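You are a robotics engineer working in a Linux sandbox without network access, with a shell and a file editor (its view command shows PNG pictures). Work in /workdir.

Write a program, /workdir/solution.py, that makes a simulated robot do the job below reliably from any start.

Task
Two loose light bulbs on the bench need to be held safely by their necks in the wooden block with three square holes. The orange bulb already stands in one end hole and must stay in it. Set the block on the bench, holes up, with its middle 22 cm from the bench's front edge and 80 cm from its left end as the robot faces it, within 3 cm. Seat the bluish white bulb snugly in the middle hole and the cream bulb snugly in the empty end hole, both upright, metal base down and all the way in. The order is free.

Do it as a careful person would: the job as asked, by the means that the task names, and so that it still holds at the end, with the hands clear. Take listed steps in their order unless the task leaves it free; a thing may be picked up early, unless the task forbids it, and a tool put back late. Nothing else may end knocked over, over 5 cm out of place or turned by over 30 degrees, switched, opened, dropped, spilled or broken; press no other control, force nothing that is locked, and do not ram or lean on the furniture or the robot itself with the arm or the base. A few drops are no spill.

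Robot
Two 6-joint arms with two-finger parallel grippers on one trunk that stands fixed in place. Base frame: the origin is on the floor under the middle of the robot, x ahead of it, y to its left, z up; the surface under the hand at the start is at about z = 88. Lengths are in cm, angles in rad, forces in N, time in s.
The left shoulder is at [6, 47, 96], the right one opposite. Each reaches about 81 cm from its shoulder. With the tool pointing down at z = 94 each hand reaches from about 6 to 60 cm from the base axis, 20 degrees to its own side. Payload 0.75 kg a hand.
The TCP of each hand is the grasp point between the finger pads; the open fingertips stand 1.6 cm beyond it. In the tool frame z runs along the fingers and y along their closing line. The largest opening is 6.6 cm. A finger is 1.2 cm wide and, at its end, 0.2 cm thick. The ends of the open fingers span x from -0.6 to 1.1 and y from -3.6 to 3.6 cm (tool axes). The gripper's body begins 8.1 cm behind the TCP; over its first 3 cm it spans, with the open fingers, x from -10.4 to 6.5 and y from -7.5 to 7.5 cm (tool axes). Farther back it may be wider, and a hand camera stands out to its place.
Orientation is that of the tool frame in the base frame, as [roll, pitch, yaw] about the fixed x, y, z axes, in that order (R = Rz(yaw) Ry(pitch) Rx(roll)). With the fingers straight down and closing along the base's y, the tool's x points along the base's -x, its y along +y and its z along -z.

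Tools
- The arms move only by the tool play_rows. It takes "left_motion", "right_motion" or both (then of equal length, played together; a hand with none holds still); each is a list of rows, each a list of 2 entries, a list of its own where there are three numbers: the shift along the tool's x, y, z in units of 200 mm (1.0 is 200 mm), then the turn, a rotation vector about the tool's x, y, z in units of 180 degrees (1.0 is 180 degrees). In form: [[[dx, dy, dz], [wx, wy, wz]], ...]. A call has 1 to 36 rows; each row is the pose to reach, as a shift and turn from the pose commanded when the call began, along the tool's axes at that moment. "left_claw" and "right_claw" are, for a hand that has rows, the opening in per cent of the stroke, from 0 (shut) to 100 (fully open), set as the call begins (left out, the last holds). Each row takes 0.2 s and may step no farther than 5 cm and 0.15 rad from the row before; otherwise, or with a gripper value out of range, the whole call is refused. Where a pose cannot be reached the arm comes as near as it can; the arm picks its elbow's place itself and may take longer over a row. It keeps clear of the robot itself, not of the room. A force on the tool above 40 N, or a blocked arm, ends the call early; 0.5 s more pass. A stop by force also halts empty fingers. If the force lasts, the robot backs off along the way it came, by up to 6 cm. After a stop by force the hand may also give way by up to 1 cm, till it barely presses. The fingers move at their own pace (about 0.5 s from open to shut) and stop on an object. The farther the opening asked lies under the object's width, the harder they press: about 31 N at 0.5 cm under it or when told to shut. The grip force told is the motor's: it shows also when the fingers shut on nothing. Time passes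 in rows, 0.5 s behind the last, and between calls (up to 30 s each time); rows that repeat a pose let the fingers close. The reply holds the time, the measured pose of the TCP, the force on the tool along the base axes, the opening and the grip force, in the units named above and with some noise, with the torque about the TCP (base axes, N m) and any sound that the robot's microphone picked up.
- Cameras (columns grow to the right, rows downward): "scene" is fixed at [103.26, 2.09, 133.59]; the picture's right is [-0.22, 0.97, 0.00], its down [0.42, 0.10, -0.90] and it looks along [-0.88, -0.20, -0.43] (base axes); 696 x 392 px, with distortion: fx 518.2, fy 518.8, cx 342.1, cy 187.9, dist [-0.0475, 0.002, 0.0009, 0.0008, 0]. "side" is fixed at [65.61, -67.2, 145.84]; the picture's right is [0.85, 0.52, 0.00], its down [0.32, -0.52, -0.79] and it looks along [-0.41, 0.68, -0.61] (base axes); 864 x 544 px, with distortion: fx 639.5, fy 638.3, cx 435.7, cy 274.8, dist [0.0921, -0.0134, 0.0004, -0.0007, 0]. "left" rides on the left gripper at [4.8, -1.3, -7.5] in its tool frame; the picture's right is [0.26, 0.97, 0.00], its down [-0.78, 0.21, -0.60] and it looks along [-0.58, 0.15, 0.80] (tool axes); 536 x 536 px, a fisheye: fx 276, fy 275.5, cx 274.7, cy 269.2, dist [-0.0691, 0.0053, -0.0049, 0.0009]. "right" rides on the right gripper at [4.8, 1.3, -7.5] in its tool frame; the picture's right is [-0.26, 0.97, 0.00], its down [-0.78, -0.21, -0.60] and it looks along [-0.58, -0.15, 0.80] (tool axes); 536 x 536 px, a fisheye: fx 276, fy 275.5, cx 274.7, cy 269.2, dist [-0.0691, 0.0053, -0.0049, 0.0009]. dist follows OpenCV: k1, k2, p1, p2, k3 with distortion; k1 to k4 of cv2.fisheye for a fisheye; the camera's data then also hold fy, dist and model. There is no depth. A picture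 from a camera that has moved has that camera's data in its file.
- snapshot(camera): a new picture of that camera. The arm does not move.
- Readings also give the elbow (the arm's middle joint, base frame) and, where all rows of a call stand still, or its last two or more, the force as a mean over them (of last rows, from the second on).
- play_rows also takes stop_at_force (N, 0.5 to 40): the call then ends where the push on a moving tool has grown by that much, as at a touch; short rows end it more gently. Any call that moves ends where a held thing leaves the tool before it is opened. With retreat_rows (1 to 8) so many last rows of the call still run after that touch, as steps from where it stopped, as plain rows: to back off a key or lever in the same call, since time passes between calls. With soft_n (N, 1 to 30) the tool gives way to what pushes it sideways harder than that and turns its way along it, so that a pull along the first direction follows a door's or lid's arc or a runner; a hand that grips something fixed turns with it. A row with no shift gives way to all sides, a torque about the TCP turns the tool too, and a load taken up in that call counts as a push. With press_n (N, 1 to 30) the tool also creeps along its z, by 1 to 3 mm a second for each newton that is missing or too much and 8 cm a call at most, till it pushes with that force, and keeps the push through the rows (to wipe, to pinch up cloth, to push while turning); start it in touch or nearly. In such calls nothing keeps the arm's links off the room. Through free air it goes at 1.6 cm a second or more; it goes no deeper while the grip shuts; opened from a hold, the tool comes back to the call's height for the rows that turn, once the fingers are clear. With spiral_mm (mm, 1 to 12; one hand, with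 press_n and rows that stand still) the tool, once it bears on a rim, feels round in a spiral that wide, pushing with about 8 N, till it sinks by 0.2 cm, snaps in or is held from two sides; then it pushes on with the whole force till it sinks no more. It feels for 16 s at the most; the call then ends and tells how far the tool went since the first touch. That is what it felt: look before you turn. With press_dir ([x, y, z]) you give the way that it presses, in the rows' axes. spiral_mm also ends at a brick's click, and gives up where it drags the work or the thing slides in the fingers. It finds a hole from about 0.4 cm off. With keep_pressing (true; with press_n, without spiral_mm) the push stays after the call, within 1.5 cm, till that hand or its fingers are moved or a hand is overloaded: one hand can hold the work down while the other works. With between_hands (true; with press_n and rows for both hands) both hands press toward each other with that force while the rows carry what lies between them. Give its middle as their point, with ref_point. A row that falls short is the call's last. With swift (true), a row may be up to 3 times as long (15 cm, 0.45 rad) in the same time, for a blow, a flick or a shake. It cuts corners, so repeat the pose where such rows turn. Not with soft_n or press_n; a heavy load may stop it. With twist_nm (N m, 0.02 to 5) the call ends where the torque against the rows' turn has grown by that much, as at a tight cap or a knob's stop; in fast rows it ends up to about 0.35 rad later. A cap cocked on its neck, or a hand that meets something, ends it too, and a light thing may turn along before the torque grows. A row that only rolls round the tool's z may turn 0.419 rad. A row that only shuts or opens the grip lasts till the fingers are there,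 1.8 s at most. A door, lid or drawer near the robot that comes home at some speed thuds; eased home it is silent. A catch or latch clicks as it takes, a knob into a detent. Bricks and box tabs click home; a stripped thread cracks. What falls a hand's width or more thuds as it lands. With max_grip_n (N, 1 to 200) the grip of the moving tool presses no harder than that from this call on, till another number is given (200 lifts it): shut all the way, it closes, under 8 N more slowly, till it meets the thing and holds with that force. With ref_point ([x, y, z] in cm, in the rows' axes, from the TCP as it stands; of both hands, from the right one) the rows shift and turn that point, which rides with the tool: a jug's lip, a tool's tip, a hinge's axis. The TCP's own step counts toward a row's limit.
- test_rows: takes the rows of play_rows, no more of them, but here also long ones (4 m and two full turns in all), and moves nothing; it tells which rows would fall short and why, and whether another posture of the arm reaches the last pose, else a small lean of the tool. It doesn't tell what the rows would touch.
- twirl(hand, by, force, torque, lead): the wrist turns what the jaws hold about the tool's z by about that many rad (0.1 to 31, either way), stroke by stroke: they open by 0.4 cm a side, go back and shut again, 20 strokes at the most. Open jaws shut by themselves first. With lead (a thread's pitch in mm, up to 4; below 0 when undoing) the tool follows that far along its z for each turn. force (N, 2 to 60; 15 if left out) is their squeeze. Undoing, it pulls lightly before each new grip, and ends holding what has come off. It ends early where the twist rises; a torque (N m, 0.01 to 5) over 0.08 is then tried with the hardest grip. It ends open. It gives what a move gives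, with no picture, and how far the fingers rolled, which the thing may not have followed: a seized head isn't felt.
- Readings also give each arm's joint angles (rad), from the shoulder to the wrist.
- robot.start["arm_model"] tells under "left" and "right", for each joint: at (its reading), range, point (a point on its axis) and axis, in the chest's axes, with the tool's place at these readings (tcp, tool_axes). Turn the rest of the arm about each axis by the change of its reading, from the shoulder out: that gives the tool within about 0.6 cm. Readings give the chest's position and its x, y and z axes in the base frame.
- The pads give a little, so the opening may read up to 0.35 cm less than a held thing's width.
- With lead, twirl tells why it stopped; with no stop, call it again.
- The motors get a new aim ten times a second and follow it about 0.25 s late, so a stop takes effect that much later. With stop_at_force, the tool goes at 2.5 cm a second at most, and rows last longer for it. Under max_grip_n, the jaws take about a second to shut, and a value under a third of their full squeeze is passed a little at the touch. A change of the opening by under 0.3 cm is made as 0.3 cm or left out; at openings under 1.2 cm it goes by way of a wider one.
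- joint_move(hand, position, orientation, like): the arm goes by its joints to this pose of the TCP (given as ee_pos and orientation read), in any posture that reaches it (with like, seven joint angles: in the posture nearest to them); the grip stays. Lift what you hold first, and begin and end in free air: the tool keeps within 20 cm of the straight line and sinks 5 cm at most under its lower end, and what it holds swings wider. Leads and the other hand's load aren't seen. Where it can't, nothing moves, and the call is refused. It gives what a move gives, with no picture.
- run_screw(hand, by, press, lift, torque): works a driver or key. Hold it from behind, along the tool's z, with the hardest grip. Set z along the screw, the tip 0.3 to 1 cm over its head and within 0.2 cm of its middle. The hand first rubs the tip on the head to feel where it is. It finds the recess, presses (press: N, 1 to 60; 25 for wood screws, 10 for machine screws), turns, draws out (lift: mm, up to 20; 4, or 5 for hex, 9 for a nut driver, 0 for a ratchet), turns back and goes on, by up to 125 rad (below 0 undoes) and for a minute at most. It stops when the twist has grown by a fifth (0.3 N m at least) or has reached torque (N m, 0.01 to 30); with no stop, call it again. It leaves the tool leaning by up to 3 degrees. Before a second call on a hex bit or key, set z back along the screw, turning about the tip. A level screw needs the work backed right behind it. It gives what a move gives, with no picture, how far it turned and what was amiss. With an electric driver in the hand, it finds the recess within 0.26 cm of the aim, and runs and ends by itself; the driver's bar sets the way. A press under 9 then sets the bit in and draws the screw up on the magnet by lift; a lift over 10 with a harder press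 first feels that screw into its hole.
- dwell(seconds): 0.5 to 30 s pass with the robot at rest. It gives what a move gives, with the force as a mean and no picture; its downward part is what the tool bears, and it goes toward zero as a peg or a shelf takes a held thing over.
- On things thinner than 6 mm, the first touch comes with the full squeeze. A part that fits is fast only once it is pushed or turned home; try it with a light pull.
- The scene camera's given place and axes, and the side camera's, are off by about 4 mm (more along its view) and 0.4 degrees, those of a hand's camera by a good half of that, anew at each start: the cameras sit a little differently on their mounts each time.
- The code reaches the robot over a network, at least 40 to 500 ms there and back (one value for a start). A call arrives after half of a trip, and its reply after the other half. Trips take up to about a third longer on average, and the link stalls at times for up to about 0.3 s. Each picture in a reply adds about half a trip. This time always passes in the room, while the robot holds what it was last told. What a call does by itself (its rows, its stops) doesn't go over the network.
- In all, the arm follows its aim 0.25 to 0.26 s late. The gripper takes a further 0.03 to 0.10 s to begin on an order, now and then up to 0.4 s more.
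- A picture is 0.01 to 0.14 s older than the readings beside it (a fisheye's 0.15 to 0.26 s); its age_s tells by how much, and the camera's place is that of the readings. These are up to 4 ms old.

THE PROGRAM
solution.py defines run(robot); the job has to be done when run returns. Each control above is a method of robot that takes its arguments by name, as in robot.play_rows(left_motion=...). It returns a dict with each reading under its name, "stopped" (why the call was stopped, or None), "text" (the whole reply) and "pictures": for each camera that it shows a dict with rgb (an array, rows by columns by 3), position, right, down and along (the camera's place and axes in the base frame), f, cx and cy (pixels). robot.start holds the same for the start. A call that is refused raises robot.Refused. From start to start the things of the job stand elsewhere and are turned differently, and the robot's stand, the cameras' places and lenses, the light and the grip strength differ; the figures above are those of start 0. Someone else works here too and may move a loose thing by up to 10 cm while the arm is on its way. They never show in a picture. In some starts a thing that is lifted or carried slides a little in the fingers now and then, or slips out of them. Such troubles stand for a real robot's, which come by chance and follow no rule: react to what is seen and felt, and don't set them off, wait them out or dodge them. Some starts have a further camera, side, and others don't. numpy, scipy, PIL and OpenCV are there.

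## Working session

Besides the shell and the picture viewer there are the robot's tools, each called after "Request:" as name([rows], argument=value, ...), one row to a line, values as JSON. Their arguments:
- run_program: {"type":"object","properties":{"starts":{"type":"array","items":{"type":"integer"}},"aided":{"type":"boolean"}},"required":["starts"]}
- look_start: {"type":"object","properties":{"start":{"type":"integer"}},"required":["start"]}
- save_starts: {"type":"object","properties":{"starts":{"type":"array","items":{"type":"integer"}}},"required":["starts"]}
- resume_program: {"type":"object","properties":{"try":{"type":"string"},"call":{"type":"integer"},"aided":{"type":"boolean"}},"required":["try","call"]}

Start 0 reads:
time_s: 0.0
left_ee_pos: [28.98, 0.51, 106.93]
left_orientation: [3.131, -0.007, 3.14]
left_force: [0.0, -1.0, 2.1]
left_moment: [0.15, 0.05, 0.01]
left_opening: 6.6
left_grasp_force: 0.1
left_joint angles: [1.11, 0.819, 0.0, 0.239, 0.003, 2.096, 1.108]
left_elbow: [17.51, 23.7, 112.2]
right_ee_pos: [33.1, -25.63, 109.57]
right_orientation: [-3.136, -0.005, -3.141]
right_force: [0.3, 0.9, 0.7]
right_moment: [-0.03, -0.02, -0.02]
right_opening: 6.6
right_grasp_force: 0.1
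right_joint angles: [0.668, -0.037, 0.0, 1.496, 0.0, 1.691, 0.667]
right_elbow: [9.8, -44.01, 126.19]
chest position: [-0.01, -0.0, 95.99]
chest axes: [[1.0, 0.0, 0.0], [0.0, 1.0, 0.0], [0.0, 0.0, 1.0]]
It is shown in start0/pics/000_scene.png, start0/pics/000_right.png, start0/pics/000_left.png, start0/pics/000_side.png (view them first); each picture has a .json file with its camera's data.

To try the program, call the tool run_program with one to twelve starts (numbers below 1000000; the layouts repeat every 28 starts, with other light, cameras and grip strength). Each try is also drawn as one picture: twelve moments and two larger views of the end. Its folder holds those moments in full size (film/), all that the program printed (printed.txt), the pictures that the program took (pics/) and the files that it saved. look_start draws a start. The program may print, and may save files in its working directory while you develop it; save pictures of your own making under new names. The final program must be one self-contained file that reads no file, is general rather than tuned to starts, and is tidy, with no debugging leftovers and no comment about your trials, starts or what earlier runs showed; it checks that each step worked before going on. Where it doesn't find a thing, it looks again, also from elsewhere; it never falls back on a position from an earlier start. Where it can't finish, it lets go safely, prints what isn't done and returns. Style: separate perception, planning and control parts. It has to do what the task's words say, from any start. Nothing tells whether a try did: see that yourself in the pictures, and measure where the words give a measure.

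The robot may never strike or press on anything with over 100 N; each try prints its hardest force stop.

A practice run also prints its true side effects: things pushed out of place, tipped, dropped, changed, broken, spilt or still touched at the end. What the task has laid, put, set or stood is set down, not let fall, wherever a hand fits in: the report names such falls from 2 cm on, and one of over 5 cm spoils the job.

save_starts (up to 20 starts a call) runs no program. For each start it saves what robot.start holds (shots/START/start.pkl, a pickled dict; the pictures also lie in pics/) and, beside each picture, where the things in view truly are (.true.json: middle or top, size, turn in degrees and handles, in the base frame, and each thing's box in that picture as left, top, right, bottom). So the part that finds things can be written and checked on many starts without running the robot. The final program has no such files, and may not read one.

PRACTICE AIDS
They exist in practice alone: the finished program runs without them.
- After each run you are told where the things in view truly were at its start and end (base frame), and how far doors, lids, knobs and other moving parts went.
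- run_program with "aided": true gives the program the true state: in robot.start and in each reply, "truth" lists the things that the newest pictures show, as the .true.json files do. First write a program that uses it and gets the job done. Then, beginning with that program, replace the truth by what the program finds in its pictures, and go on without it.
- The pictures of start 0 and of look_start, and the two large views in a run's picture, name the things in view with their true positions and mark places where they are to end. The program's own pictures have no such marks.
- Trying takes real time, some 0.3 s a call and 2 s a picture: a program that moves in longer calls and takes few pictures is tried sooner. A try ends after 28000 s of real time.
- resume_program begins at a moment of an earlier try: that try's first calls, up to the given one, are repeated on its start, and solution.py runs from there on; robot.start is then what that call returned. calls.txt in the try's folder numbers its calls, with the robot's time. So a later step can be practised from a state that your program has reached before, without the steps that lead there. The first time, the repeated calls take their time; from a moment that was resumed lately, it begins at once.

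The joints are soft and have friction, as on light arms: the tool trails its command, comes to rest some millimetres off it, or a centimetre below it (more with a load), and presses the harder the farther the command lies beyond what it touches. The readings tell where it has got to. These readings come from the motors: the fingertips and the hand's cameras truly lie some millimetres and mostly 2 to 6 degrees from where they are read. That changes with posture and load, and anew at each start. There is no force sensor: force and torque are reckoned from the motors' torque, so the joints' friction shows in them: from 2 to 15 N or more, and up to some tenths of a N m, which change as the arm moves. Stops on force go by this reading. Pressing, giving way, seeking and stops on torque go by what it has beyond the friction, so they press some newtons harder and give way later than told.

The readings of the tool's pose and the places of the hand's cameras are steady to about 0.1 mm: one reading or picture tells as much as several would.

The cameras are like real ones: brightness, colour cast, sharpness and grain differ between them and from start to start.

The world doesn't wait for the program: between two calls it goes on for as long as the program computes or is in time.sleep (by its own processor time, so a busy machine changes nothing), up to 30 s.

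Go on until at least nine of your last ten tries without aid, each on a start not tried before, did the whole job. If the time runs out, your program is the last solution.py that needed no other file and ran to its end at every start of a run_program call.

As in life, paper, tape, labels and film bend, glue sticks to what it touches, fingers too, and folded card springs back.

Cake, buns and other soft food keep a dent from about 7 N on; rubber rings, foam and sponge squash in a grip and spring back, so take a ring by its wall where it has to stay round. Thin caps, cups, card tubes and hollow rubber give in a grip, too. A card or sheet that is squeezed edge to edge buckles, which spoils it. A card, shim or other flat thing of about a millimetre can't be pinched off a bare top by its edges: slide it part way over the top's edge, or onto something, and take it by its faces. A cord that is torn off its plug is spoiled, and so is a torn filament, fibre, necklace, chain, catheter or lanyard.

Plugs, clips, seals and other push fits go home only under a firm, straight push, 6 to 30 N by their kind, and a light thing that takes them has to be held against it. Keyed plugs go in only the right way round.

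```bash
cd /workdir; ls -laR . | head -50; cat start0/pics/*.json; nproc; free -g; python3 -c "import cv2, numpy, scipy; print(cv2.__version__, numpy.__version__, scipy.__version__)"
```

```text
.:
total 16
drwxr-xr-x  4 agent agent 4096 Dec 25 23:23 .
drwxr-xr-x 22 root  root  4096 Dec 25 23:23 ..
drwxr-xr-x  2 agent agent 4096 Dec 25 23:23 pics
drwxr-xr-x  3 agent agent 4096 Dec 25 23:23 start0

./pics:
total 8
drwxr-xr-x 2 agent agent 4096 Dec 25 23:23 .
drwxr-xr-x 4 agent agent 4096 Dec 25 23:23 ..

./start0:
total 12
drwxr-xr-x 3 agent agent 4096 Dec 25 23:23 .
drwxr-xr-x 4 agent agent 4096 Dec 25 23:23 ..
drwxr-xr-x 2 agent agent 4096 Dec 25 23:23 pics

./start0/pics:
total 1672
drwxr-xr-x 2 agent agent   4096 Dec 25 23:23 .
drwxr-xr-x 3 agent agent   4096 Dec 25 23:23 ..
-rw-r--r-- 1 agent agent    272 Jan  1  1970 000_left.json
-rw-r--r-- 1 agent agent 362208 Jan  1  1970 000_left.png
-rw-r--r-- 1 agent agent    275 Jan  1  1970 000_right.json
-rw-r--r-- 1 agent agent 359566 Jan  1  1970 000_right.png
-rw-r--r-- 1 agent agent    273 Jan  1  1970 000_scene.json
-rw-r--r-- 1 agent agent 399927 Jan  1  1970 000_scene.png
-rw-r--r-- 1 agent agent    274 Jan  1  1970 000_side.json
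-rw-r--r-- 1 agent agent 560625 Jan  1  1970 000_side.png
{"position": [24.25, -0.74, 114.49], "right": [-0.2547, 0.967, 0.0096], "down": [0.7803, 0.1996, 0.5926], "along": [0.5712, 0.1584, -0.8054], "f": 276.0, "cx": 274.7, "cy": 269.2, "fy": 275.5, "dist": [-0.0691, 0.0053, -0.0049, 0.0009], "model": "fisheye", "age_s": 0.187}{"position": [28.34, -24.35, 117.07], "right": [0.255, 0.9669, -0.0086], "down": [0.7797, -0.2004, 0.5933], "along": [0.5719, -0.1581, -0.8049], "f": 276.0, "cx": 274.7, "cy": 269.2, "fy": 275.5, "dist": [-0.0691, 0.0053, -0.0049, 0.0009], "model": "fisheye", "age_s": 0.179}{"position": [103.26, 2.09, 133.59], "right": [-0.2236, 0.9747, 0.0], "down": [0.4216, 0.0967, -0.9016], "along": [-0.8788, -0.2016, -0.4326], "f": 518.2, "cx": 342.1, "cy": 187.9, "fy": 518.8, "dist": [-0.0475, 0.002, 0.0009, 0.0008, 0], "model": "radial", "age_s": 0.069}{"position": [65.61, -67.2, 145.84], "right": [0.8537, 0.5207, 0.0], "down": [0.3161, -0.5183, -0.7946], "along": [-0.4138, 0.6784, -0.6071], "f": 639.5, "cx": 435.7, "cy": 274.8, "fy": 638.3, "dist": [0.0921, -0.0134, 0.0004, -0.0007, 0], "model": "radial", "age_s": 0.073}2
               total        used        free      shared  buff/cache   available
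Mem:               3           0           3           0           0           3
Swap:              0           0           0
4.12.0 2.3.5 1.16.1
```

View /workdir/start0/pics/000_scene.png

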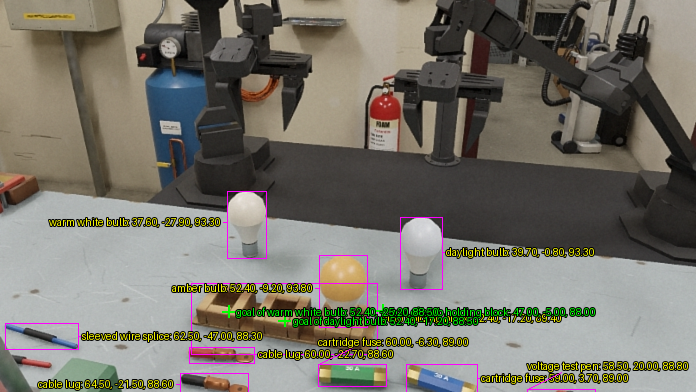

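View /workdir/start0/pics/000_side.png

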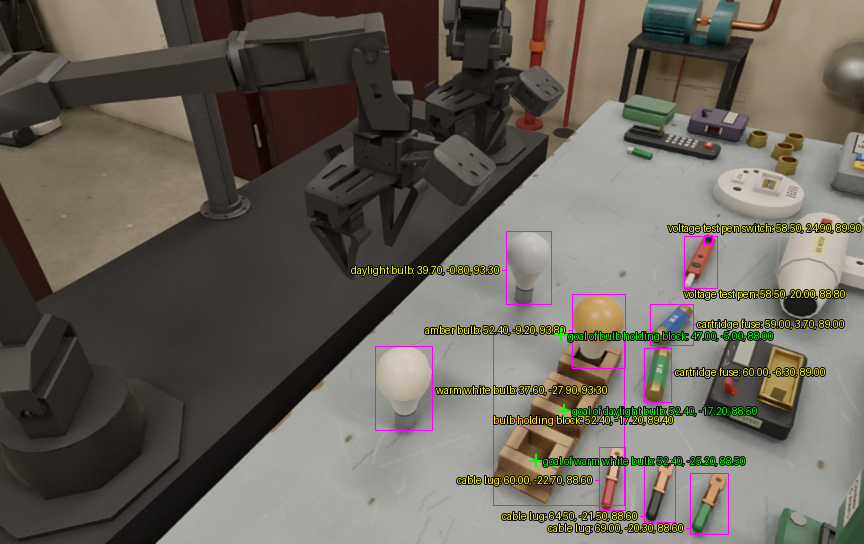

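View /workdir/start0/pics/000_left.png

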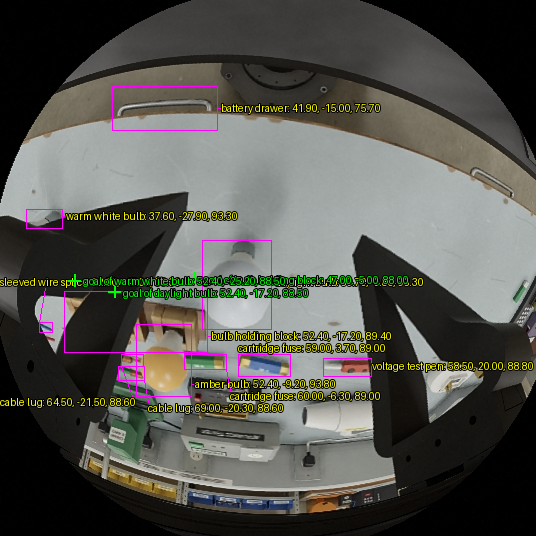

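View /workdir/start0/pics/000_right.png

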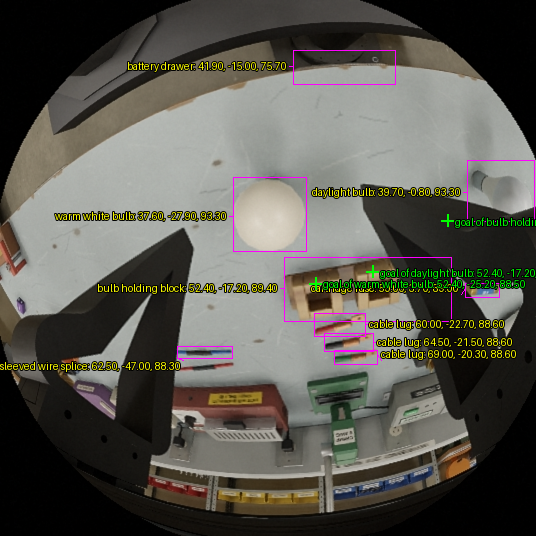

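Request:
save_starts(starts=[0,1,2,3,4,5,6,7,8,9,10,11,12,13,14,15,16,17,18,19])

```text
shots/0: start.pkl, pics/000_scene.true.json, pics/000_right.true.json, pics/000_left.true.json, pics/000_side.true.json
shots/1: start.pkl, pics/000_scene.true.json, pics/000_right.true.json, pics/000_left.true.json, pics/000_side.true.json
shots/2: start.pkl, pics/000_scene.true.json, pics/000_right.true.json, pics/000_left.true.json, pics/000_side.true.json
shots/3: start.pkl, pics/000_scene.true.json, pics/000_right.true.json, pics/000_left.true.json, pics/000_side.true.json
shots/4: start.pkl, pics/000_scene.true.json, pics/000_right.true.json, pics/000_left.true.json, pics/000_side.true.json
shots/5: start.pkl, pics/000_scene.true.json, pics/000_right.true.json, pics/000_left.true.json, pics/000_side.true.json
shots/6: start.pkl, pics/000_scene.true.json, pics/000_right.true.json, pics/000_left.true.json, pics/000_side.true.json
shots/7: start.pkl, pics/000_scene.true.json, pics/000_right.true.json, pics/000_left.true.json, pics/000_side.true.json
shots/8: start.pkl, pics/000_scene.true.json, pics/000_right.true.json, pics/000_left.true.json, pics/000_side.true.json
shots/9: start.pkl, pics/000_scene.true.json, pics/000_right.true.json, pics/000_left.true.json, pics/000_side.true.json
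shots/10: start.pkl, pics/000_scene.true.json, pics/000_right.true.json, pics/000_left.true.json, pics/000_side.true.json
shots/11: start.pkl, pics/000_scene.true.json, pics/000_right.true.json, pics/000_left.true.json, pics/000_side.true.json
shots/12: start.pkl, pics/000_scene.true.json, pics/000_right.true.json, pics/000_left.true.json, pics/000_side.true.json
shots/13: start.pkl, pics/000_scene.true.json, pics/000_right.true.json, pics/000_left.true.json, pics/000_side.true.json
shots/14: start.pkl, pics/000_scene.true.json, pics/000_right.true.json, pics/000_left.true.json, pics/000_side.true.json
shots/15: start.pkl, pics/000_scene.true.json, pics/000_right.true.json, pics/000_left.true.json, pics/000_side.true.json
shots/16: start.pkl, pics/000_scene.true.json, pics/000_right.true.json, pics/000_left.true.json, pics/000_side.true.json
shots/17: start.pkl, pics/000_scene.true.json, pics/000_right.true.json, pics/000_left.true.json, pics/000_side.true.json
shots/18: start.pkl, pics/000_scene.true.json, pics/000_right.true.json, pics/000_left.true.json, pics/000_side.true.json
shots/19: start.pkl, pics/000_scene.true.json, pics/000_right.true.json, pics/000_left.true.json, pics/000_side.true.json
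```

Request:
save_starts(starts=[20,21,22,23,24,25,26,27,28,29,30,31,32,33,34,35,36,37,38,39])

```text
shots/20: start.pkl, pics/000_scene.true.json, pics/000_right.true.json, pics/000_left.true.json, pics/000_side.true.json
shots/21: start.pkl, pics/000_scene.true.json, pics/000_right.true.json, pics/000_left.true.json, pics/000_side.true.json
shots/22: start.pkl, pics/000_scene.true.json, pics/000_right.true.json, pics/000_left.true.json, pics/000_side.true.json
shots/23: start.pkl, pics/000_scene.true.json, pics/000_right.true.json, pics/000_left.true.json, pics/000_side.true.json
shots/24: start.pkl, pics/000_scene.true.json, pics/000_right.true.json, pics/000_left.true.json, pics/000_side.true.json
shots/25: start.pkl, pics/000_scene.true.json, pics/000_right.true.json, pics/000_left.true.json, pics/000_side.true.json
shots/26: start.pkl, pics/000_scene.true.json, pics/000_right.true.json, pics/000_left.true.json, pics/000_side.true.json
shots/27: start.pkl, pics/000_scene.true.json, pics/000_right.true.json, pics/000_left.true.json, pics/000_side.true.json
shots/28: start.pkl, pics/000_scene.true.json, pics/000_right.true.json, pics/000_left.true.json, pics/000_side.true.json
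shots/29: start.pkl, pics/000_scene.true.json, pics/000_right.true.json, pics/000_left.true.json, pics/000_side.true.json
shots/30: start.pkl, pics/000_scene.true.json, pics/000_right.true.json, pics/000_left.true.json, pics/000_side.true.json
shots/31: start.pkl, pics/000_scene.true.json, pics/000_right.true.json, pics/000_left.true.json, pics/000_side.true.json
shots/32: start.pkl, pics/000_scene.true.json, pics/000_right.true.json, pics/000_left.true.json, pics/000_side.true.json
shots/33: start.pkl, pics/000_scene.true.json, pics/000_right.true.json, pics/000_left.true.json, pics/000_side.true.json
shots/34: start.pkl, pics/000_scene.true.json, pics/000_right.true.json, pics/000_left.true.json, pics/000_side.true.json
shots/35: start.pkl, pics/000_scene.true.json, pics/000_right.true.json, pics/000_left.true.json, pics/000_side.true.json
shots/36: start.pkl, pics/000_scene.true.json, pics/000_right.true.json, pics/000_left.true.json, pics/000_side.true.json
shots/37: start.pkl, pics/000_scene.true.json, pics/000_right.true.json, pics/000_left.true.json, pics/000_side.true.json
shots/38: start.pkl, pics/000_scene.true.json, pics/000_right.true.json, pics/000_left.true.json, pics/000_side.true.json
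shots/39: start.pkl, pics/000_scene.true.json, pics/000_right.true.json, pics/000_left.true.json, pics/000_side.true.json
```

```bash
cd /workdir; ls shots/0 shots/0/pics; cat shots/0/pics/000_side.true.json; echo; python3 -c "
import pickle
d=pickle.load(open('shots/0/start.pkl','rb'))
for k,v in d.items():
    if k=='pictures':
        for c,p in v.items(): print(c,{a:(b if a!='rgb' else b.shape) for a,b in p.items()})
    else: print(k,':',v)
"
```

```text
shots/0:
pics
start.pkl

shots/0/pics:
000_left.json
000_left.png
000_left.true.json
000_right.json
000_right.png
000_right.true.json
000_scene.json
000_scene.png
000_scene.true.json
000_side.json
000_side.png
000_side.true.json
{"time_s": 0.0, "things": [{"name": "bulb holding block", "centre": [52.4, -17.2, 89.4], "size": [24.0, 6.0, 2.8], "yaw": 90.0, "tilt": 0, "foot_top_z": [88.0, 90.8], "box": [493, 333, 624, 505]}, {"name": "repair bench top", "top": [63.0, -15.0, 88.0], "size": [172.0, 70.0], "yaw": -90.0}, {"name": "daylight bulb", "centre": [39.7, -0.8, 93.3], "size": [5.6, 5.6, 10.6], "yaw": -15.0, "tilt": 0, "foot_top_z": [88.0, 98.6], "box": [506, 231, 551, 304]}, {"name": "middle bulb block hole", "top": [52.4, -17.2, 88.5], "size": [3.1, 3.1], "yaw": 90.0}, {"name": "warm white bulb", "centre": [37.6, -27.9, 93.3], "size": [5.6, 5.6, 10.6], "yaw": -86.0, "tilt": 0, "foot_top_z": [88.0, 98.6], "box": [375, 346, 432, 430]}, {"name": "right bulb block hole", "top": [52.4, -25.2, 88.5], "size": [3.1, 3.1], "yaw": 90.0}, {"name": "amber bulb", "centre": [52.4, -9.2, 93.8], "size": [5.6, 5.6, 10.6], "yaw": 90.0, "tilt": 0, "foot_top_z": [88.5, 99.1], "box": [572, 294, 625, 368]}, {"name": "cable lug", "centre": [60.0, -22.7, 88.6], "size": [8.0, 1.4, 1.2], "yaw": 99.0, "tilt": 0, "foot_top_z": [88.0, 89.2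], "box": [599, 447, 625, 510]}, {"name": "cartridge fuse", "centre": [59.0, 3.7, 89.0], "size": [7.6, 1.9, 1.9], "yaw": 78.0, "tilt": 0, "foot_top_z": [88.0, 89.9], "box": [650, 304, 693, 345]}, {"name": "cartridge fuse", "centre": [60.0, -6.3, 89.0], "size": [7.6, 1.9, 1.9], "yaw": 98.0, "tilt": 0, "foot_top_z": [88.0, 89.9], "box": [644, 348, 671, 402]}, {"name": "battery drawer", "centre": [41.9, -15.0, 75.7], "handles": [[23.8, -15.0, 78.0]], "moves": "slides", "axis": [-1.0, 0.0, 0.0], "now": 0.0, "shut_open": [0.0, 36.0]}, {"name": "cable lug", "centre": [64.5, -21.5, 88.6], "size": [8.0, 1.4, 1.2], "yaw": 92.0, "tilt": 0, "foot_top_z": [88.0, 89.2], "box": [644, 459, 675, 522]}, {"name": "voltage test pen", "centre": [58.5, 20.0, 88.8], "size": [13.5, 2.0, 1.7], "yaw": -90.0, "tilt": 0, "foot_top_z": [88.0, 89.7], "box": [684, 236, 717, 288]}, {"name": "voltage test pen switch", "centre": [58.5, 24.9, 89.9], "handles": [[58.5, 25.1, 90.4]], "moves": "turns", "axis": [1.0, 0.0, 0.0], "pivot": [58.5, 24.7, 89.3], "now": -20.0, "shut_open": [-20.0, 20.0], "box": [704, 235, 712, 244]}, {"name": "sleeved wire splice", "centre": [62.5, -47.0, 88.3], "size": [12.0, 0.6, 0.6], "yaw": 85.0, "tilt": 0, "foot_top_z": [88.0, 88.6]}, {"name": "cable lug", "centre": [69.0, -20.3, 88.6], "size": [8.0, 1.4, 1.2], "yaw": 85.0, "tilt": 0, "foot_top_z": [88.0, 89.2], "box": [690, 473, 728, 534]}]}
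stopped : None
text : time_s: 0.0
left_ee_pos: [28.98, 0.51, 106.93]
left_orientation: [3.131, -0.007, 3.14]
left_force: [0.0, -1.0, 2.1]
left_moment: [0.15, 0.05, 0.01]
left_opening: 6.6
left_grasp_force: 0.1
left_joint angles: [1.11, 0.819, 0.0, 0.239, 0.003, 2.096, 1.108]
left_elbow: [17.51, 23.7, 112.2]
right_ee_pos: [33.1, -25.63, 109.57]
right_orientation: [-3.136, -0.005, -3.141]
right_force: [0.3, 0.9, 0.7]
right_moment: [-0.03, -0.02, -0.02]
right_opening: 6.6
right_grasp_force: 0.1
right_joint angles: [0.668, -0.037, 0.0, 1.496, 0.0, 1.691, 0.667]
right_elbow: [9.8, -44.01, 126.19]
chest position: [-0.01, -0.0, 95.99]
chest axes: [[1.0, 0.0, 0.0], [0.0, 1.0, 0.0], [0.0, 0.0, 1.0]]
time_s : 0.0
left_ee_pos : [28.98, 0.51, 106.93]
left_orientation : [3.131, -0.007, 3.14]
left_force : [0.0, -1.0, 2.1]
left_moment : [0.15, 0.05, 0.01]
left_opening : 6.6
left_grasp_force : 0.1
left_joint angles : [1.11, 0.819, 0.0, 0.239, 0.003, 2.096, 1.108]
left_elbow : [17.51, 23.7, 112.2]
right_ee_pos : [33.1, -25.63, 109.57]
right_orientation : [-3.136, -0.005, -3.141]
right_force : [0.3, 0.9, 0.7]
right_moment : [-0.03, -0.02, -0.02]
right_opening : 6.6
right_grasp_force : 0.1
right_joint angles : [0.668, -0.037, 0.0, 1.496, 0.0, 1.691, 0.667]
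right_elbow : [9.8, -44.01, 126.19]
chest position : [-0.01, -0.0, 95.99]
chest axes : [[1.0, 0.0, 0.0], [0.0, 1.0, 0.0], [0.0, 0.0, 1.0]]
scene {'position': array([103.26,   2.09, 133.59]), 'right': array([-0.2236,  0.9747,  0.    ]), 'down': array([ 0.4216,  0.0967, -0.9016]), 'along': array([-0.8788, -0.2016, -0.4326]), 'f': 518.2, 'cx': 342.1, 'cy': 187.9, 'fy': 518.8, 'dist': array([-0.0475,  0.002 ,  0.0009,  0.0008,  0.    ]), 'model': 'radial', 'age_s': 0.069, 'rgb': (392, 696, 3)}
right {'position': array([ 28.34, -24.35, 117.07]), 'right': array([ 0.255 ,  0.9669, -0.0086]), 'down': array([ 0.7797, -0.2004,  0.5933]), 'along': array([ 0.5719, -0.1581, -0.8049]), 'f': 276.0, 'cx': 274.7, 'cy': 269.2, 'fy': 275.5, 'dist': array([-0.0691,  0.0053, -0.0049,  0.0009]), 'model': 'fisheye', 'age_s': 0.179, 'rgb': (536, 536, 3)}
left {'position': array([ 24.25,  -0.74, 114.49]), 'right': array([-0.2547,  0.967 ,  0.0096]), 'down': array([0.7803, 0.1996, 0.5926]), 'along': array([ 0.5712,  0.1584, -0.8054]), 'f': 276.0, 'cx': 274.7, 'cy': 269.2, 'fy': 275.5, 'dist': array([-0.0691,  0.0053, -0.0049,  0.0009]), 'model': 'fisheye', 'age_s': 0.187, 'rgb': (536, 536, 3)}
side {'position': array([ 65.61, -67.2 , 145.84]), 'right': array([0.8537, 0.5207, 0.    ]), 'down': array([ 0.3161, -0.5183, -0.7946]), 'along': array([-0.4138,  0.6784, -0.6071]), 'f': 639.5, 'cx': 435.7, 'cy': 274.8, 'fy': 638.3, 'dist': array([ 0.0921, -0.0134,  0.0004, -0.0007,  0.    ]), 'model': 'radial', 'age_s': 0.073, 'rgb': (544, 864, 3)}
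arm_model : {'left': {'at': [1.11055, 0.81786, 0.0, 0.23981, 0.00297, 2.09614, 1.10881], 'range': [[-3.05433, 3.05433], [-1.81514, 1.22173], [0.0, 0.0], [0.03491, 3.10669], [-3.05433, 3.05433], [-1.8326, 2.19911], [-3.05433, 3.05433]], 'point': [[6.0, 47.0, -4.81], [6.0, 47.0, 0.0], [6.0, 47.0, 0.0], [17.53, 23.74, 16.17], [25.27, 8.13, 25.99], [29.14, 0.32, 30.9], [29.06, 0.42, 20.42]], 'axis': [[0.0, 0.0, -1.0], [0.8959, 0.4442, 0.0], [0.0, 0.0, 0.0], [0.8959, 0.4442, 0.0], [-0.387, 0.7805, -0.4909], [0.8966, 0.4429, -0.0025], [0.0077, -0.0097, 0.9999]], 'slides': [False, False, False, False, False, False, False], 'tcp': [28.99, 0.52, 10.92], 'tool_axes': [[-1.0, 0.0024, 0.0069], [0.0025, 1.0, 0.0097], [-0.0069, 0.0097, -0.9999]]}, 'right': {'at': [0.66811, -0.03648, 0.0, 1.4954, -0.00035, 1.69122, 0.66724], 'range': [[-3.05433, 3.05433], [-1.81514, 1.22173], [0.0, 0.0], [0.03491, 3.10669], [-3.05433, 3.05433], [-1.8326, 2.19911], [-3.05433, 3.05433]], 'point': [[6.0, -47.0, -4.8], [6.0, -47.0, 0.0], [6.0, -47.0, 0.0], [9.81, -43.99, 30.2], [25.42, -31.68, 32.43], [33.22, -25.52, 33.54], [33.15, -25.58, 23.07]], 'axis': [[0.0, 0.0, 1.0], [-0.6195, 0.785, 0.0], [0.0, 0.0, 0.0], [-0.6195, 0.785, 0.0], [0.7801, 0.6156, 0.1116], [-0.6195, 0.785, -0.0004], [-0.0066, -0.0056, -1.0]], 'slides': [False, False, False, False, False, False, False], 'tcp': [33.09, -25.63, 13.57], 'tool_axes': [[-1.0, 0.0, 0.0058], [-0.0001, 1.0, -0.0056], [-0.0058, -0.0056, -1.0]]}}
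```

```bash
cd /workdir; cat > survey.py <<'E'
import json,pickle,glob,sys
import numpy as np
def truth(s):
    out={}
    for c in ['scene','side','left','right']:
        try: t=json.load(open(f'shots/{s}/pics/000_{c}.true.json'))
        except FileNotFoundError: continue
        for th in t['things']:
            key=(th['name'],tuple(th.get('centre',th.get('top'))))
            out.setdefault(key,th)
    return list(out.values())
if __name__=='__main__':
  for s in range(40):
    d=pickle.load(open(f'shots/{s}/start.pkl','rb'))
    T=truth(s)
    print('==',s,list(d['pictures']),'L',d['left_ee_pos'],'R',d['right_ee_pos'],'chest',d['chest position'])
    for t in T:
        if any(k in t['name'] for k in ['bulb','bench']) and 'hole' not in t['name']:
            print('   ',t['name'],t.get('centre',t.get('top')),t['size'],t['yaw'],t.get('tilt'))
E
python3 survey.py
```

```text
== 0 ['scene', 'right', 'left', 'side'] L [28.98, 0.51, 106.93] R [33.1, -25.63, 109.57] chest [-0.01, -0.0, 95.99]
    bulb holding block [52.4, -17.2, 89.4] [24.0, 6.0, 2.8] 90.0 0
    repair bench top [63.0, -15.0, 88.0] [172.0, 70.0] -90.0 None
    daylight bulb [39.7, -0.8, 93.3] [5.6, 5.6, 10.6] -15.0 0
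    warm white bulb [37.6, -27.9, 93.3] [5.6, 5.6, 10.6] -86.0 0
    amber bulb [52.4, -9.2, 93.8] [5.6, 5.6, 10.6] 90.0 0
== 1 ['scene', 'right', 'left', 'side'] L [26.9, 10.9, 107.11] R [29.8, -19.09, 113.84] chest [0.0, 0.01, 95.99]
    bulb holding block [45.8, -7.2, 89.4] [24.0, 6.0, 2.8] 90.0 0
    repair bench top [63.0, -5.0, 88.0] [172.0, 70.0] -90.0 None
    daylight bulb [43.0, 21.3, 93.3] [5.6, 5.6, 10.6] 131.0 0
    warm white bulb [32.8, -24.1, 93.3] [5.6, 5.6, 10.6] 81.0 0
    amber bulb [45.8, 0.8, 93.8] [5.6, 5.6, 10.6] 90.0 0
== 2 ['scene', 'right', 'left', 'side'] L [29.03, 1.23, 106.96] R [32.67, -26.17, 111.14] chest [0.01, 0.01, 96.0]
    bulb holding block [57.5, -14.2, 89.4] [24.0, 6.0, 2.8] 90.0 0
    repair bench top [68.0, -10.0, 88.0] [172.0, 70.0] -90.0 None
    daylight bulb [45.9, 3.5, 93.3] [5.6, 5.6, 10.6] -44.0 0
    warm white bulb [43.2, -31.7, 93.3] [5.6, 5.6, 10.6] 21.0 0
    amber bulb [57.5, -6.2, 93.8] [5.6, 5.6, 10.6] 90.0 0
== 3 ['scene', 'right', 'left', 'side'] L [27.17, 10.14, 107.02] R [29.35, -19.84, 110.45] chest [-0.01, 0.01, 96.01]
    bulb holding block [50.5, -16.3, 89.4] [24.0, 6.0, 2.8] 90.0 0
    repair bench top [63.0, -5.0, 88.0] [172.0, 70.0] -90.0 None
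    daylight bulb [35.4, 26.3, 93.3] [5.6, 5.6, 10.6] 119.0 0
    warm white bulb [31.9, -19.5, 93.3] [5.6, 5.6, 10.6] 49.0 0
    amber bulb [50.5, -8.3, 93.8] [5.6, 5.6, 10.6] 90.0 0
== 4 ['scene', 'right', 'left', 'side'] L [27.22, 9.97, 107.03] R [31.1, -16.96, 107.18] chest [-0.0, 0.0, 96.01]
    bulb holding block [43.4, -7.4, 89.4] [24.0, 6.0, 2.8] 90.0 0
    repair bench top [63.0, 5.0, 88.0] [172.0, 70.0] -90.0 None
    daylight bulb [38.2, 14.0, 93.3] [5.6, 5.6, 10.6] 172.0 0
    warm white bulb [33.8, -13.4, 93.3] [5.6, 5.6, 10.6] 51.0 0
    amber bulb [43.4, 0.6, 93.8] [5.6, 5.6, 10.6] 90.0 0
== 5 ['scene', 'right', 'left', 'side'] L [28.85, 3.15, 106.95] R [36.59, -34.26, 112.53] chest [0.0, -0.0, 96.01]
    bulb holding block [48.8, -20.8, 89.4] [24.0, 6.0, 2.8] 90.0 0
    repair bench top [63.0, -15.0, 88.0] [172.0, 70.0] -90.0 None
    daylight bulb [42.4, 10.8, 93.3] [5.6, 5.6, 10.6] -9.0 0
    warm white bulb [34.6, -27.5, 93.3] [5.6, 5.6, 10.6] -18.0 0
    amber bulb [48.8, -12.8, 93.8] [5.6, 5.6, 10.6] 90.0 0
== 6 ['scene', 'right', 'left', 'side'] L [28.95, 2.02, 106.99] R [40.21, -29.92, 107.21] chest [0.0, 0.01, 96.01]
    bulb holding block [56.4, -25.5, 89.4] [24.0, 6.0, 2.8] 90.0 0
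    daylight bulb [52.6, 16.3, 93.3] [5.6, 5.6, 10.6] -157.0 0
    warm white bulb [44.5, -27.5, 93.3] [5.6, 5.6, 10.6] 55.0 0
    amber bulb [56.4, -17.5, 93.8] [5.6, 5.6, 10.6] 90.0 0
== 7 ['scene', 'right', 'left', 'side'] L [28.87, 3.08, 106.94] R [28.75, -20.64, 111.45] chest [-0.01, -0.0, 96.0]
    bulb holding block [60.2, -22.6, 89.4] [24.0, 6.0, 2.8] 90.0 0
    repair bench top [68.0, -5.0, 88.0] [172.0, 70.0] -90.0 None
    daylight bulb [41.5, 7.7, 93.3] [5.6, 5.6, 10.6] -79.0 0
    warm white bulb [44.4, -29.7, 93.3] [5.6, 5.6, 10.6] -140.0 0
    amber bulb [60.2, -14.6, 93.8] [5.6, 5.6, 10.6] 90.0 0
== 8 ['scene', 'right', 'left', 'side'] L [30.07, 47.03, 115.8] R [33.73, -31.48, 114.43] chest [0.0, 0.02, 96.0]
    bulb holding block [50.6, -15.0, 89.4] [24.0, 6.0, 2.8] 90.0 0
    repair bench top [68.0, -15.0, 88.0] [172.0, 70.0] -90.0 None
    daylight bulb [41.7, -1.4, 93.3] [5.6, 5.6, 10.6] -7.0 0
    warm white bulb [48.8, -33.3, 93.3] [5.6, 5.6, 10.6] -109.0 0
    amber bulb [50.6, -7.0, 93.8] [5.6, 5.6, 10.6] 90.0 0
== 9 ['scene', 'right', 'left', 'side'] L [39.57, 46.95, 103.61] R [29.31, -29.87, 116.94] chest [-0.01, 0.01, 96.0]
    bulb holding block [41.8, -14.9, 89.4] [24.0, 6.0, 2.8] 90.0 0
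    repair bench top [63.0, -15.0, 88.0] [172.0, 70.0] -90.0 None
    daylight bulb [31.6, 5.9, 93.3] [5.6, 5.6, 10.6] -10.0 0
    warm white bulb [27.6, -27.1, 93.3] [5.6, 5.6, 10.6] -154.0 0
== 10 ['scene', 'right', 'left', 'side'] L [28.92, 2.45, 106.99] R [30.02, -18.88, 113.21] chest [-0.01, 0.01, 95.99]
    bulb holding block [54.3, -17.6, 89.4] [24.0, 6.0, 2.8] 90.0 0
    repair bench top [68.0, -10.0, 88.0] [172.0, 70.0] -90.0 None
    daylight bulb [44.5, 14.3, 93.3] [5.6, 5.6, 10.6] 8.0 0
    warm white bulb [40.9, -26.5, 93.3] [5.6, 5.6, 10.6] 51.0 0
    amber bulb [54.3, -9.6, 93.8] [5.6, 5.6, 10.6] 90.0 0
== 11 ['scene', 'right', 'left', 'side'] L [27.32, 9.77, 107.12] R [23.84, -67.09, 111.25] chest [0.01, 0.0, 96.01]
    bulb holding block [59.8, -11.3, 89.4] [24.0, 6.0, 2.8] 90.0 0
    repair bench top [73.0, -10.0, 88.0] [172.0, 70.0] -90.0 None
    daylight bulb [42.2, 17.4, 93.3] [5.6, 5.6, 10.6] 108.0 0
    warm white bulb [49.5, -17.1, 93.3] [5.6, 5.6, 10.6] -174.0 0
    amber bulb [59.8, -3.3, 93.8] [5.6, 5.6, 10.6] 90.0 0
== 12 ['scene', 'right', 'left', 'side'] L [27.31, 9.92, 107.1] R [31.57, -16.07, 107.12] chest [-0.01, 0.01, 96.01]
    bulb holding block [47.8, 0.5, 89.4] [24.0, 6.0, 2.8] 90.0 0
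    repair bench top [63.0, 5.0, 88.0] [172.0, 70.0] -90.0 None
    daylight bulb [33.0, 11.6, 93.3] [5.6, 5.6, 10.6] 85.0 0
    warm white bulb [46.0, -19.3, 93.3] [5.6, 5.6, 10.6] 150.0 0
    amber bulb [47.8, 8.5, 93.8] [5.6, 5.6, 10.6] 90.0 0
== 13 ['scene', 'right', 'left', 'side'] L [39.64, 47.05, 109.3] R [37.97, -30.17, 109.6] chest [0.01, 0.0, 96.01]
    bulb holding block [56.3, -26.9, 89.4] [24.0, 6.0, 2.8] 90.0 0
    repair bench top [63.0, -15.0, 88.0] [172.0, 70.0] -90.0 None
    daylight bulb [41.5, 12.6, 93.3] [5.6, 5.6, 10.6] 166.0 0
    warm white bulb [33.3, -29.8, 93.3] [5.6, 5.6, 10.6] -92.0 0
    amber bulb [56.3, -18.9, 93.8] [5.6, 5.6, 10.6] 90.0 0
== 14 ['scene', 'right', 'left', 'side'] L [28.64, 4.91, 107.0] R [32.09, -26.92, 113.08] chest [-0.01, 0.0, 96.0]
    bulb holding block [56.7, -16.7, 89.4] [24.0, 6.0, 2.8] 90.0 0
    repair bench top [73.0, -15.0, 88.0] [172.0, 70.0] -90.0 None
    daylight bulb [53.7, 8.3, 93.3] [5.6, 5.6, 10.6] 18.0 0
    warm white bulb [49.8, -37.7, 93.3] [5.6, 5.6, 10.6] 104.0 0
    amber bulb [56.7, -8.7, 93.8] [5.6, 5.6, 10.6] 90.0 0
== 15 ['scene', 'right', 'left', 'side'] L [39.65, 47.08, 109.04] R [33.02, -33.84, 109.57] chest [-0.01, -0.01, 96.0]
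    bulb holding block [43.9, -28.5, 89.4] [24.0, 6.0, 2.8] 90.0 0
    repair bench top [68.0, -10.0, 88.0] [172.0, 70.0] -90.0 None
    daylight bulb [34.7, 2.3, 93.3] [5.6, 5.6, 10.6] -150.0 0
    warm white bulb [33.4, -36.5, 93.3] [5.6, 5.6, 10.6] 17.0 0
    amber bulb [43.9, -20.5, 93.8] [5.6, 5.6, 10.6] 90.0 0
== 16 ['scene', 'right', 'left', 'side'] L [28.44, 5.75, 106.95] R [35.75, -21.74, 107.19] chest [0.01, -0.02, 96.0]
    bulb holding block [52.4, -11.6, 89.4] [24.0, 6.0, 2.8] 90.0 0
    repair bench top [68.0, -5.0, 88.0] [172.0, 70.0] -90.0 None
    daylight bulb [39.1, 7.3, 93.3] [5.6, 5.6, 10.6] 58.0 0
    warm white bulb [35.9, -13.2, 93.3] [5.6, 5.6, 10.6] -107.0 0
    amber bulb [52.4, -3.6, 93.8] [5.6, 5.6, 10.6] 90.0 0
== 17 ['scene', 'right', 'left', 'side'] L [28.49, 5.42, 107.04] R [31.8, -15.63, 107.09] chest [-0.02, 0.01, 96.0]
    bulb holding block [52.9, -10.2, 89.4] [24.0, 6.0, 2.8] 90.0 0
    repair bench top [63.0, -5.0, 88.0] [172.0, 70.0] -90.0 None
    daylight bulb [28.0, 11.2, 93.3] [5.6, 5.6, 10.6] -140.0 0
    warm white bulb [29.5, -17.8, 93.3] [5.6, 5.6, 10.6] -171.0 0
    amber bulb [52.9, -2.2, 93.8] [5.6, 5.6, 10.6] 90.0 0
== 18 ['scene', 'right', 'left', 'side'] L [28.29, 6.37, 107.05] R [27.63, -22.2, 114.75] chest [-0.01, 0.01, 96.01]
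    bulb holding block [50.1, -13.5, 89.4] [24.0, 6.0, 2.8] 90.0 0
    repair bench top [68.0, -10.0, 88.0] [172.0, 70.0] -90.0 None
    daylight bulb [37.5, 8.3, 93.3] [5.6, 5.6, 10.6] 23.0 0
    warm white bulb [40.8, -27.3, 93.3] [5.6, 5.6, 10.6] -154.0 0
    amber bulb [50.1, -5.5, 93.8] [5.6, 5.6, 10.6] 90.0 0
== 19 ['scene', 'right', 'left', 'side'] L [28.99, 1.24, 106.9] R [32.17, -26.76, 113.22] chest [-0.0, 0.0, 95.99]
    bulb holding block [45.9, -19.0, 89.4] [24.0, 6.0, 2.8] 90.0 0
    repair bench top [68.0, -10.0, 88.0] [172.0, 70.0] -90.0 None
    daylight bulb [41.5, 1.7, 93.3] [5.6, 5.6, 10.6] 69.0 0
    warm white bulb [33.5, -27.8, 93.3] [5.6, 5.6, 10.6] 72.0 0
    amber bulb [45.9, -11.0, 93.8] [5.6, 5.6, 10.6] 90.0 0
== 20 ['scene', 'right', 'left', 'side'] L [27.1, 10.36, 110.97] R [26.65, -11.43, 107.14] chest [-0.02, -0.03, 96.0]
    bulb holding block [49.1, -2.1, 89.4] [24.0, 6.0, 2.8] 90.0 0
    repair bench top [68.0, 0.0, 88.0] [172.0, 70.0] -90.0 None
    daylight bulb [45.5, 15.2, 93.3] [5.6, 5.6, 10.6] 70.0 0
    warm white bulb [42.4, -18.8, 93.3] [5.6, 5.6, 10.6] 78.0 0
    amber bulb [49.1, 5.9, 93.8] [5.6, 5.6, 10.6] 90.0 0
== 21 ['scene', 'right', 'left', 'side'] L [26.5, 11.92, 107.16] R [26.27, -12.39, 112.44] chest [-0.0, -0.0, 95.98]
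    bulb holding block [56.8, -6.7, 89.4] [24.0, 6.0, 2.8] 90.0 0
    repair bench top [68.0, 0.0, 88.0] [172.0, 70.0] -90.0 None
    daylight bulb [35.2, 15.1, 93.3] [5.6, 5.6, 10.6] 75.0 0
    warm white bulb [35.8, -11.3, 93.3] [5.6, 5.6, 10.6] 97.0 0
    amber bulb [56.8, 1.3, 93.8] [5.6, 5.6, 10.6] 90.0 0
== 22 ['scene', 'right', 'left', 'side'] L [27.03, 10.5, 109.19] R [26.67, -11.33, 110.6] chest [-0.0, -0.01, 95.99]
    bulb holding block [53.3, -4.4, 89.4] [24.0, 6.0, 2.8] 90.0 0
    repair bench top [63.0, -5.0, 88.0] [172.0, 70.0] -90.0 None
    daylight bulb [31.8, 19.8, 93.3] [5.6, 5.6, 10.6] -29.0 0
    warm white bulb [46.5, -21.9, 93.3] [5.6, 5.6, 10.6] -71.0 0
    amber bulb [53.3, 3.6, 93.8] [5.6, 5.6, 10.6] 90.0 0
== 23 ['scene', 'right', 'left', 'side'] L [27.2, 10.13, 107.11] R [31.66, -15.89, 107.19] chest [0.01, 0.02, 95.99]
    bulb holding block [49.7, -9.0, 89.4] [24.0, 6.0, 2.8] 90.0 0
    repair bench top [63.0, -5.0, 88.0] [172.0, 70.0] -90.0 None
    daylight bulb [45.3, 14.4, 93.3] [5.6, 5.6, 10.6] -11.0 0
    warm white bulb [35.5, -24.3, 93.3] [5.6, 5.6, 10.6] 56.0 0
    amber bulb [49.7, -1.0, 93.8] [5.6, 5.6, 10.6] 90.0 0
== 24 ['scene', 'right', 'left', 'side'] L [30.04, 47.04, 115.78] R [29.7, -19.37, 114.36] chest [-0.0, 0.0, 95.99]
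    bulb holding block [59.4, -12.9, 89.4] [24.0, 6.0, 2.8] 90.0 0
    repair bench top [73.0, -15.0, 88.0] [172.0, 70.0] -90.0 None
    daylight bulb [45.9, -0.1, 93.3] [5.6, 5.6, 10.6] -133.0 0
    warm white bulb [51.8, -33.6, 93.3] [5.6, 5.6, 10.6] 45.0 0
    amber bulb [59.4, -4.9, 93.8] [5.6, 5.6, 10.6] 90.0 0
== 25 ['scene', 'right', 'left', 'side'] L [28.13, 7.16, 106.96] R [30.82, -17.42, 107.24] chest [-0.01, 0.01, 95.99]
    bulb holding block [52.6, -16.9, 89.4] [24.0, 6.0, 2.8] 90.0 0
    repair bench top [63.0, -15.0, 88.0] [172.0, 70.0] -90.0 None
    daylight bulb [46.0, 17.4, 93.3] [5.6, 5.6, 10.6] -84.0 0
    warm white bulb [41.5, -23.0, 93.3] [5.6, 5.6, 10.6] 116.0 0
    amber bulb [52.6, -8.9, 93.8] [5.6, 5.6, 10.6] 90.0 0
== 26 ['scene', 'right', 'left', 'side'] L [27.65, 8.71, 109.16] R [31.0, -17.19, 109.64] chest [0.01, -0.0, 96.0]
    bulb holding block [60.9, -9.4, 89.4] [24.0, 6.0, 2.8] 90.0 0
    repair bench top [68.0, -5.0, 88.0] [172.0, 70.0] -90.0 None
    daylight bulb [46.2, 16.7, 93.3] [5.6, 5.6, 10.6] -102.0 0
    warm white bulb [49.0, -21.8, 93.3] [5.6, 5.6, 10.6] 34.0 0
    amber bulb [60.9, -1.4, 93.8] [5.6, 5.6, 10.6] 90.0 0
== 27 ['scene', 'right', 'left', 'side'] L [27.57, 9.09, 110.3] R [30.86, -17.4, 107.21] chest [0.0, -0.02, 96.0]
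    bulb holding block [53.5, -8.9, 89.4] [24.0, 6.0, 2.8] 90.0 0
    repair bench top [63.0, -5.0, 88.0] [172.0, 70.0] -90.0 None
    daylight bulb [50.3, 23.5, 93.3] [5.6, 5.6, 10.6] -82.0 0
    warm white bulb [43.0, -19.5, 93.3] [5.6, 5.6, 10.6] 126.0 0
    amber bulb [53.5, -0.9, 93.8] [5.6, 5.6, 10.6] 90.0 0
== 28 ['scene', 'right', 'left', 'side'] L [39.67, 47.04, 111.52] R [31.89, -33.62, 111.98] chest [0.01, -0.0, 96.01]
    bulb holding block [52.4, -17.2, 89.4] [24.0, 6.0, 2.8] 90.0 0
    repair bench top [63.0, -15.0, 88.0] [172.0, 70.0] -90.0 None
    daylight bulb [39.7, -0.8, 93.3] [5.6, 5.6, 10.6] -15.0 0
    warm white bulb [37.6, -27.9, 93.3] [5.6, 5.6, 10.6] -86.0 0
== 29 ['scene', 'right', 'left', 'side'] L [26.71, 11.38, 107.08] R [35.41, -22.19, 107.21] chest [0.01, -0.0, 96.0]
    bulb holding block [45.8, -7.2, 89.4] [24.0, 6.0, 2.8] 90.0 0
    repair bench top [63.0, -5.0, 88.0] [172.0, 70.0] -90.0 None
    daylight bulb [43.0, 21.3, 93.3] [5.6, 5.6, 10.6] 131.0 0
    warm white bulb [32.8, -24.1, 93.3] [5.6, 5.6, 10.6] 81.0 0
    amber bulb [45.8, 0.8, 93.8] [5.6, 5.6, 10.6] 90.0 0
== 30 ['scene', 'right', 'left', 'side'] L [28.97, 2.1, 106.96] R [28.74, -20.73, 112.84] chest [0.01, -0.02, 96.0]
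    bulb holding block [57.5, -14.2, 89.4] [24.0, 6.0, 2.8] 90.0 0
    repair bench top [68.0, -10.0, 88.0] [172.0, 70.0] -90.0 None
    daylight bulb [45.9, 3.5, 93.3] [5.6, 5.6, 10.6] -44.0 0
    warm white bulb [43.2, -31.7, 93.3] [5.6, 5.6, 10.6] 21.0 0
    amber bulb [57.5, -6.2, 93.8] [5.6, 5.6, 10.6] 90.0 0
== 31 ['scene', 'right', 'left', 'side'] L [28.25, 6.55, 106.97] R [34.89, -23.06, 107.1] chest [0.01, -0.01, 96.01]
    bulb holding block [50.5, -16.3, 89.4] [24.0, 6.0, 2.8] 90.0 0
    repair bench top [63.0, -5.0, 88.0] [172.0, 70.0] -90.0 None
    daylight bulb [35.4, 26.3, 93.3] [5.6, 5.6, 10.6] 119.0 0
    warm white bulb [31.9, -19.5, 93.3] [5.6, 5.6, 10.6] 49.0 0
    amber bulb [50.5, -8.3, 93.8] [5.6, 5.6, 10.6] 90.0 0
== 32 ['scene', 'right', 'left', 'side'] L [31.83, 15.61, 107.08] R [31.85, -15.5, 107.16] chest [-0.01, -0.0, 96.0]
    bulb holding block [43.4, -7.4, 89.4] [24.0, 6.0, 2.8] 90.0 0
    repair bench top [63.0, 5.0, 88.0] [172.0, 70.0] -90.0 None
    daylight bulb [38.2, 14.0, 93.3] [5.6, 5.6, 10.6] 172.0 0
    warm white bulb [33.8, -13.4, 93.3] [5.6, 5.6, 10.6] 51.0 0
    amber bulb [43.4, 0.6, 93.8] [5.6, 5.6, 10.6] 90.0 0
== 33 ['scene', 'right', 'left', 'side'] L [29.04, 0.63, 106.89] R [29.28, -29.92, 117.87] chest [-0.0, -0.01, 95.99]
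    bulb holding block [48.8, -20.8, 89.4] [24.0, 6.0, 2.8] 90.0 0
    repair bench top [63.0, -15.0, 88.0] [172.0, 70.0] -90.0 None
    daylight bulb [42.4, 10.8, 93.3] [5.6, 5.6, 10.6] -9.0 0
    warm white bulb [34.6, -27.5, 93.3] [5.6, 5.6, 10.6] -18.0 0
    amber bulb [48.8, -12.8, 93.8] [5.6, 5.6, 10.6] 90.0 0
== 34 ['scene', 'right', 'left', 'side'] L [28.83, 3.29, 106.97] R [33.1, -25.67, 111.7] chest [-0.0, 0.0, 95.99]
    bulb holding block [56.4, -25.5, 89.4] [24.0, 6.0, 2.8] 90.0 0
    repair bench top [68.0, -15.0, 88.0] [172.0, 70.0] -90.0 None
    daylight bulb [52.6, 16.3, 93.3] [5.6, 5.6, 10.6] -157.0 0
    warm white bulb [44.5, -27.5, 93.3] [5.6, 5.6, 10.6] 55.0 0
    amber bulb [56.4, -17.5, 93.8] [5.6, 5.6, 10.6] 90.0 0
== 35 ['scene', 'right', 'left', 'side'] L [28.98, 2.04, 106.92] R [38.85, -37.87, 107.21] chest [-0.01, 0.01, 96.02]
    bulb holding block [60.2, -22.6, 89.4] [24.0, 6.0, 2.8] 90.0 0
    repair bench top [68.0, -5.0, 88.0] [172.0, 70.0] -90.0 None
    daylight bulb [41.5, 7.7, 93.3] [5.6, 5.6, 10.6] -79.0 0
    warm white bulb [44.4, -29.7, 93.3] [5.6, 5.6, 10.6] -140.0 0
    amber bulb [60.2, -14.6, 93.8] [5.6, 5.6, 10.6] 90.0 0
== 36 ['scene', 'right', 'left', 'side'] L [30.04, 47.05, 115.81] R [27.39, -22.46, 114.44] chest [0.01, -0.01, 96.01]
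    bulb holding block [50.6, -15.0, 89.4] [24.0, 6.0, 2.8] 90.0 0
    repair bench top [68.0, -15.0, 88.0] [172.0, 70.0] -90.0 None
    daylight bulb [41.7, -1.4, 93.3] [5.6, 5.6, 10.6] -7.0 0
    warm white bulb [48.8, -33.3, 93.3] [5.6, 5.6, 10.6] -109.0 0
    amber bulb [50.6, -7.0, 93.8] [5.6, 5.6, 10.6] 90.0 0
== 37 ['scene', 'right', 'left', 'side'] L [29.01, 1.52, 106.93] R [28.37, -21.22, 115.05] chest [0.01, 0.01, 96.01]
    bulb holding block [41.8, -14.9, 89.4] [24.0, 6.0, 2.8] 90.0 0
    repair bench top [63.0, -15.0, 88.0] [172.0, 70.0] -90.0 None
    daylight bulb [31.6, 5.9, 93.3] [5.6, 5.6, 10.6] -10.0 0
    warm white bulb [27.6, -27.1, 93.3] [5.6, 5.6, 10.6] -154.0 0
    amber bulb [41.8, -6.9, 93.8] [5.6, 5.6, 10.6] 90.0 0
== 38 ['scene', 'right', 'left', 'side'] L [28.41, 6.03, 107.07] R [40.82, -32.61, 107.12] chest [-0.01, -0.0, 96.01]
    bulb holding block [54.3, -17.6, 89.4] [24.0, 6.0, 2.8] 90.0 0
    repair bench top [68.0, -10.0, 88.0] [172.0, 70.0] -90.0 None
    daylight bulb [44.5, 14.3, 93.3] [5.6, 5.6, 10.6] 8.0 0
    warm white bulb [40.9, -26.5, 93.3] [5.6, 5.6, 10.6] 51.0 0
    amber bulb [54.3, -9.6, 93.8] [5.6, 5.6, 10.6] 90.0 0
== 39 ['scene', 'right', 'left', 'side'] L [28.24, 6.89, 110.57] R [30.52, -18.0, 107.2] chest [0.01, 0.01, 96.01]
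    bulb holding block [59.8, -11.3, 89.4] [24.0, 6.0, 2.8] 90.0 0
    repair bench top [73.0, -10.0, 88.0] [172.0, 70.0] -90.0 None
    daylight bulb [42.2, 17.4, 93.3] [5.6, 5.6, 10.6] 108.0 0
    warm white bulb [49.5, -17.1, 93.3] [5.6, 5.6, 10.6] -174.0 0
    amber bulb [59.8, -3.3, 93.8] [5.6, 5.6, 10.6] 90.0 0
```

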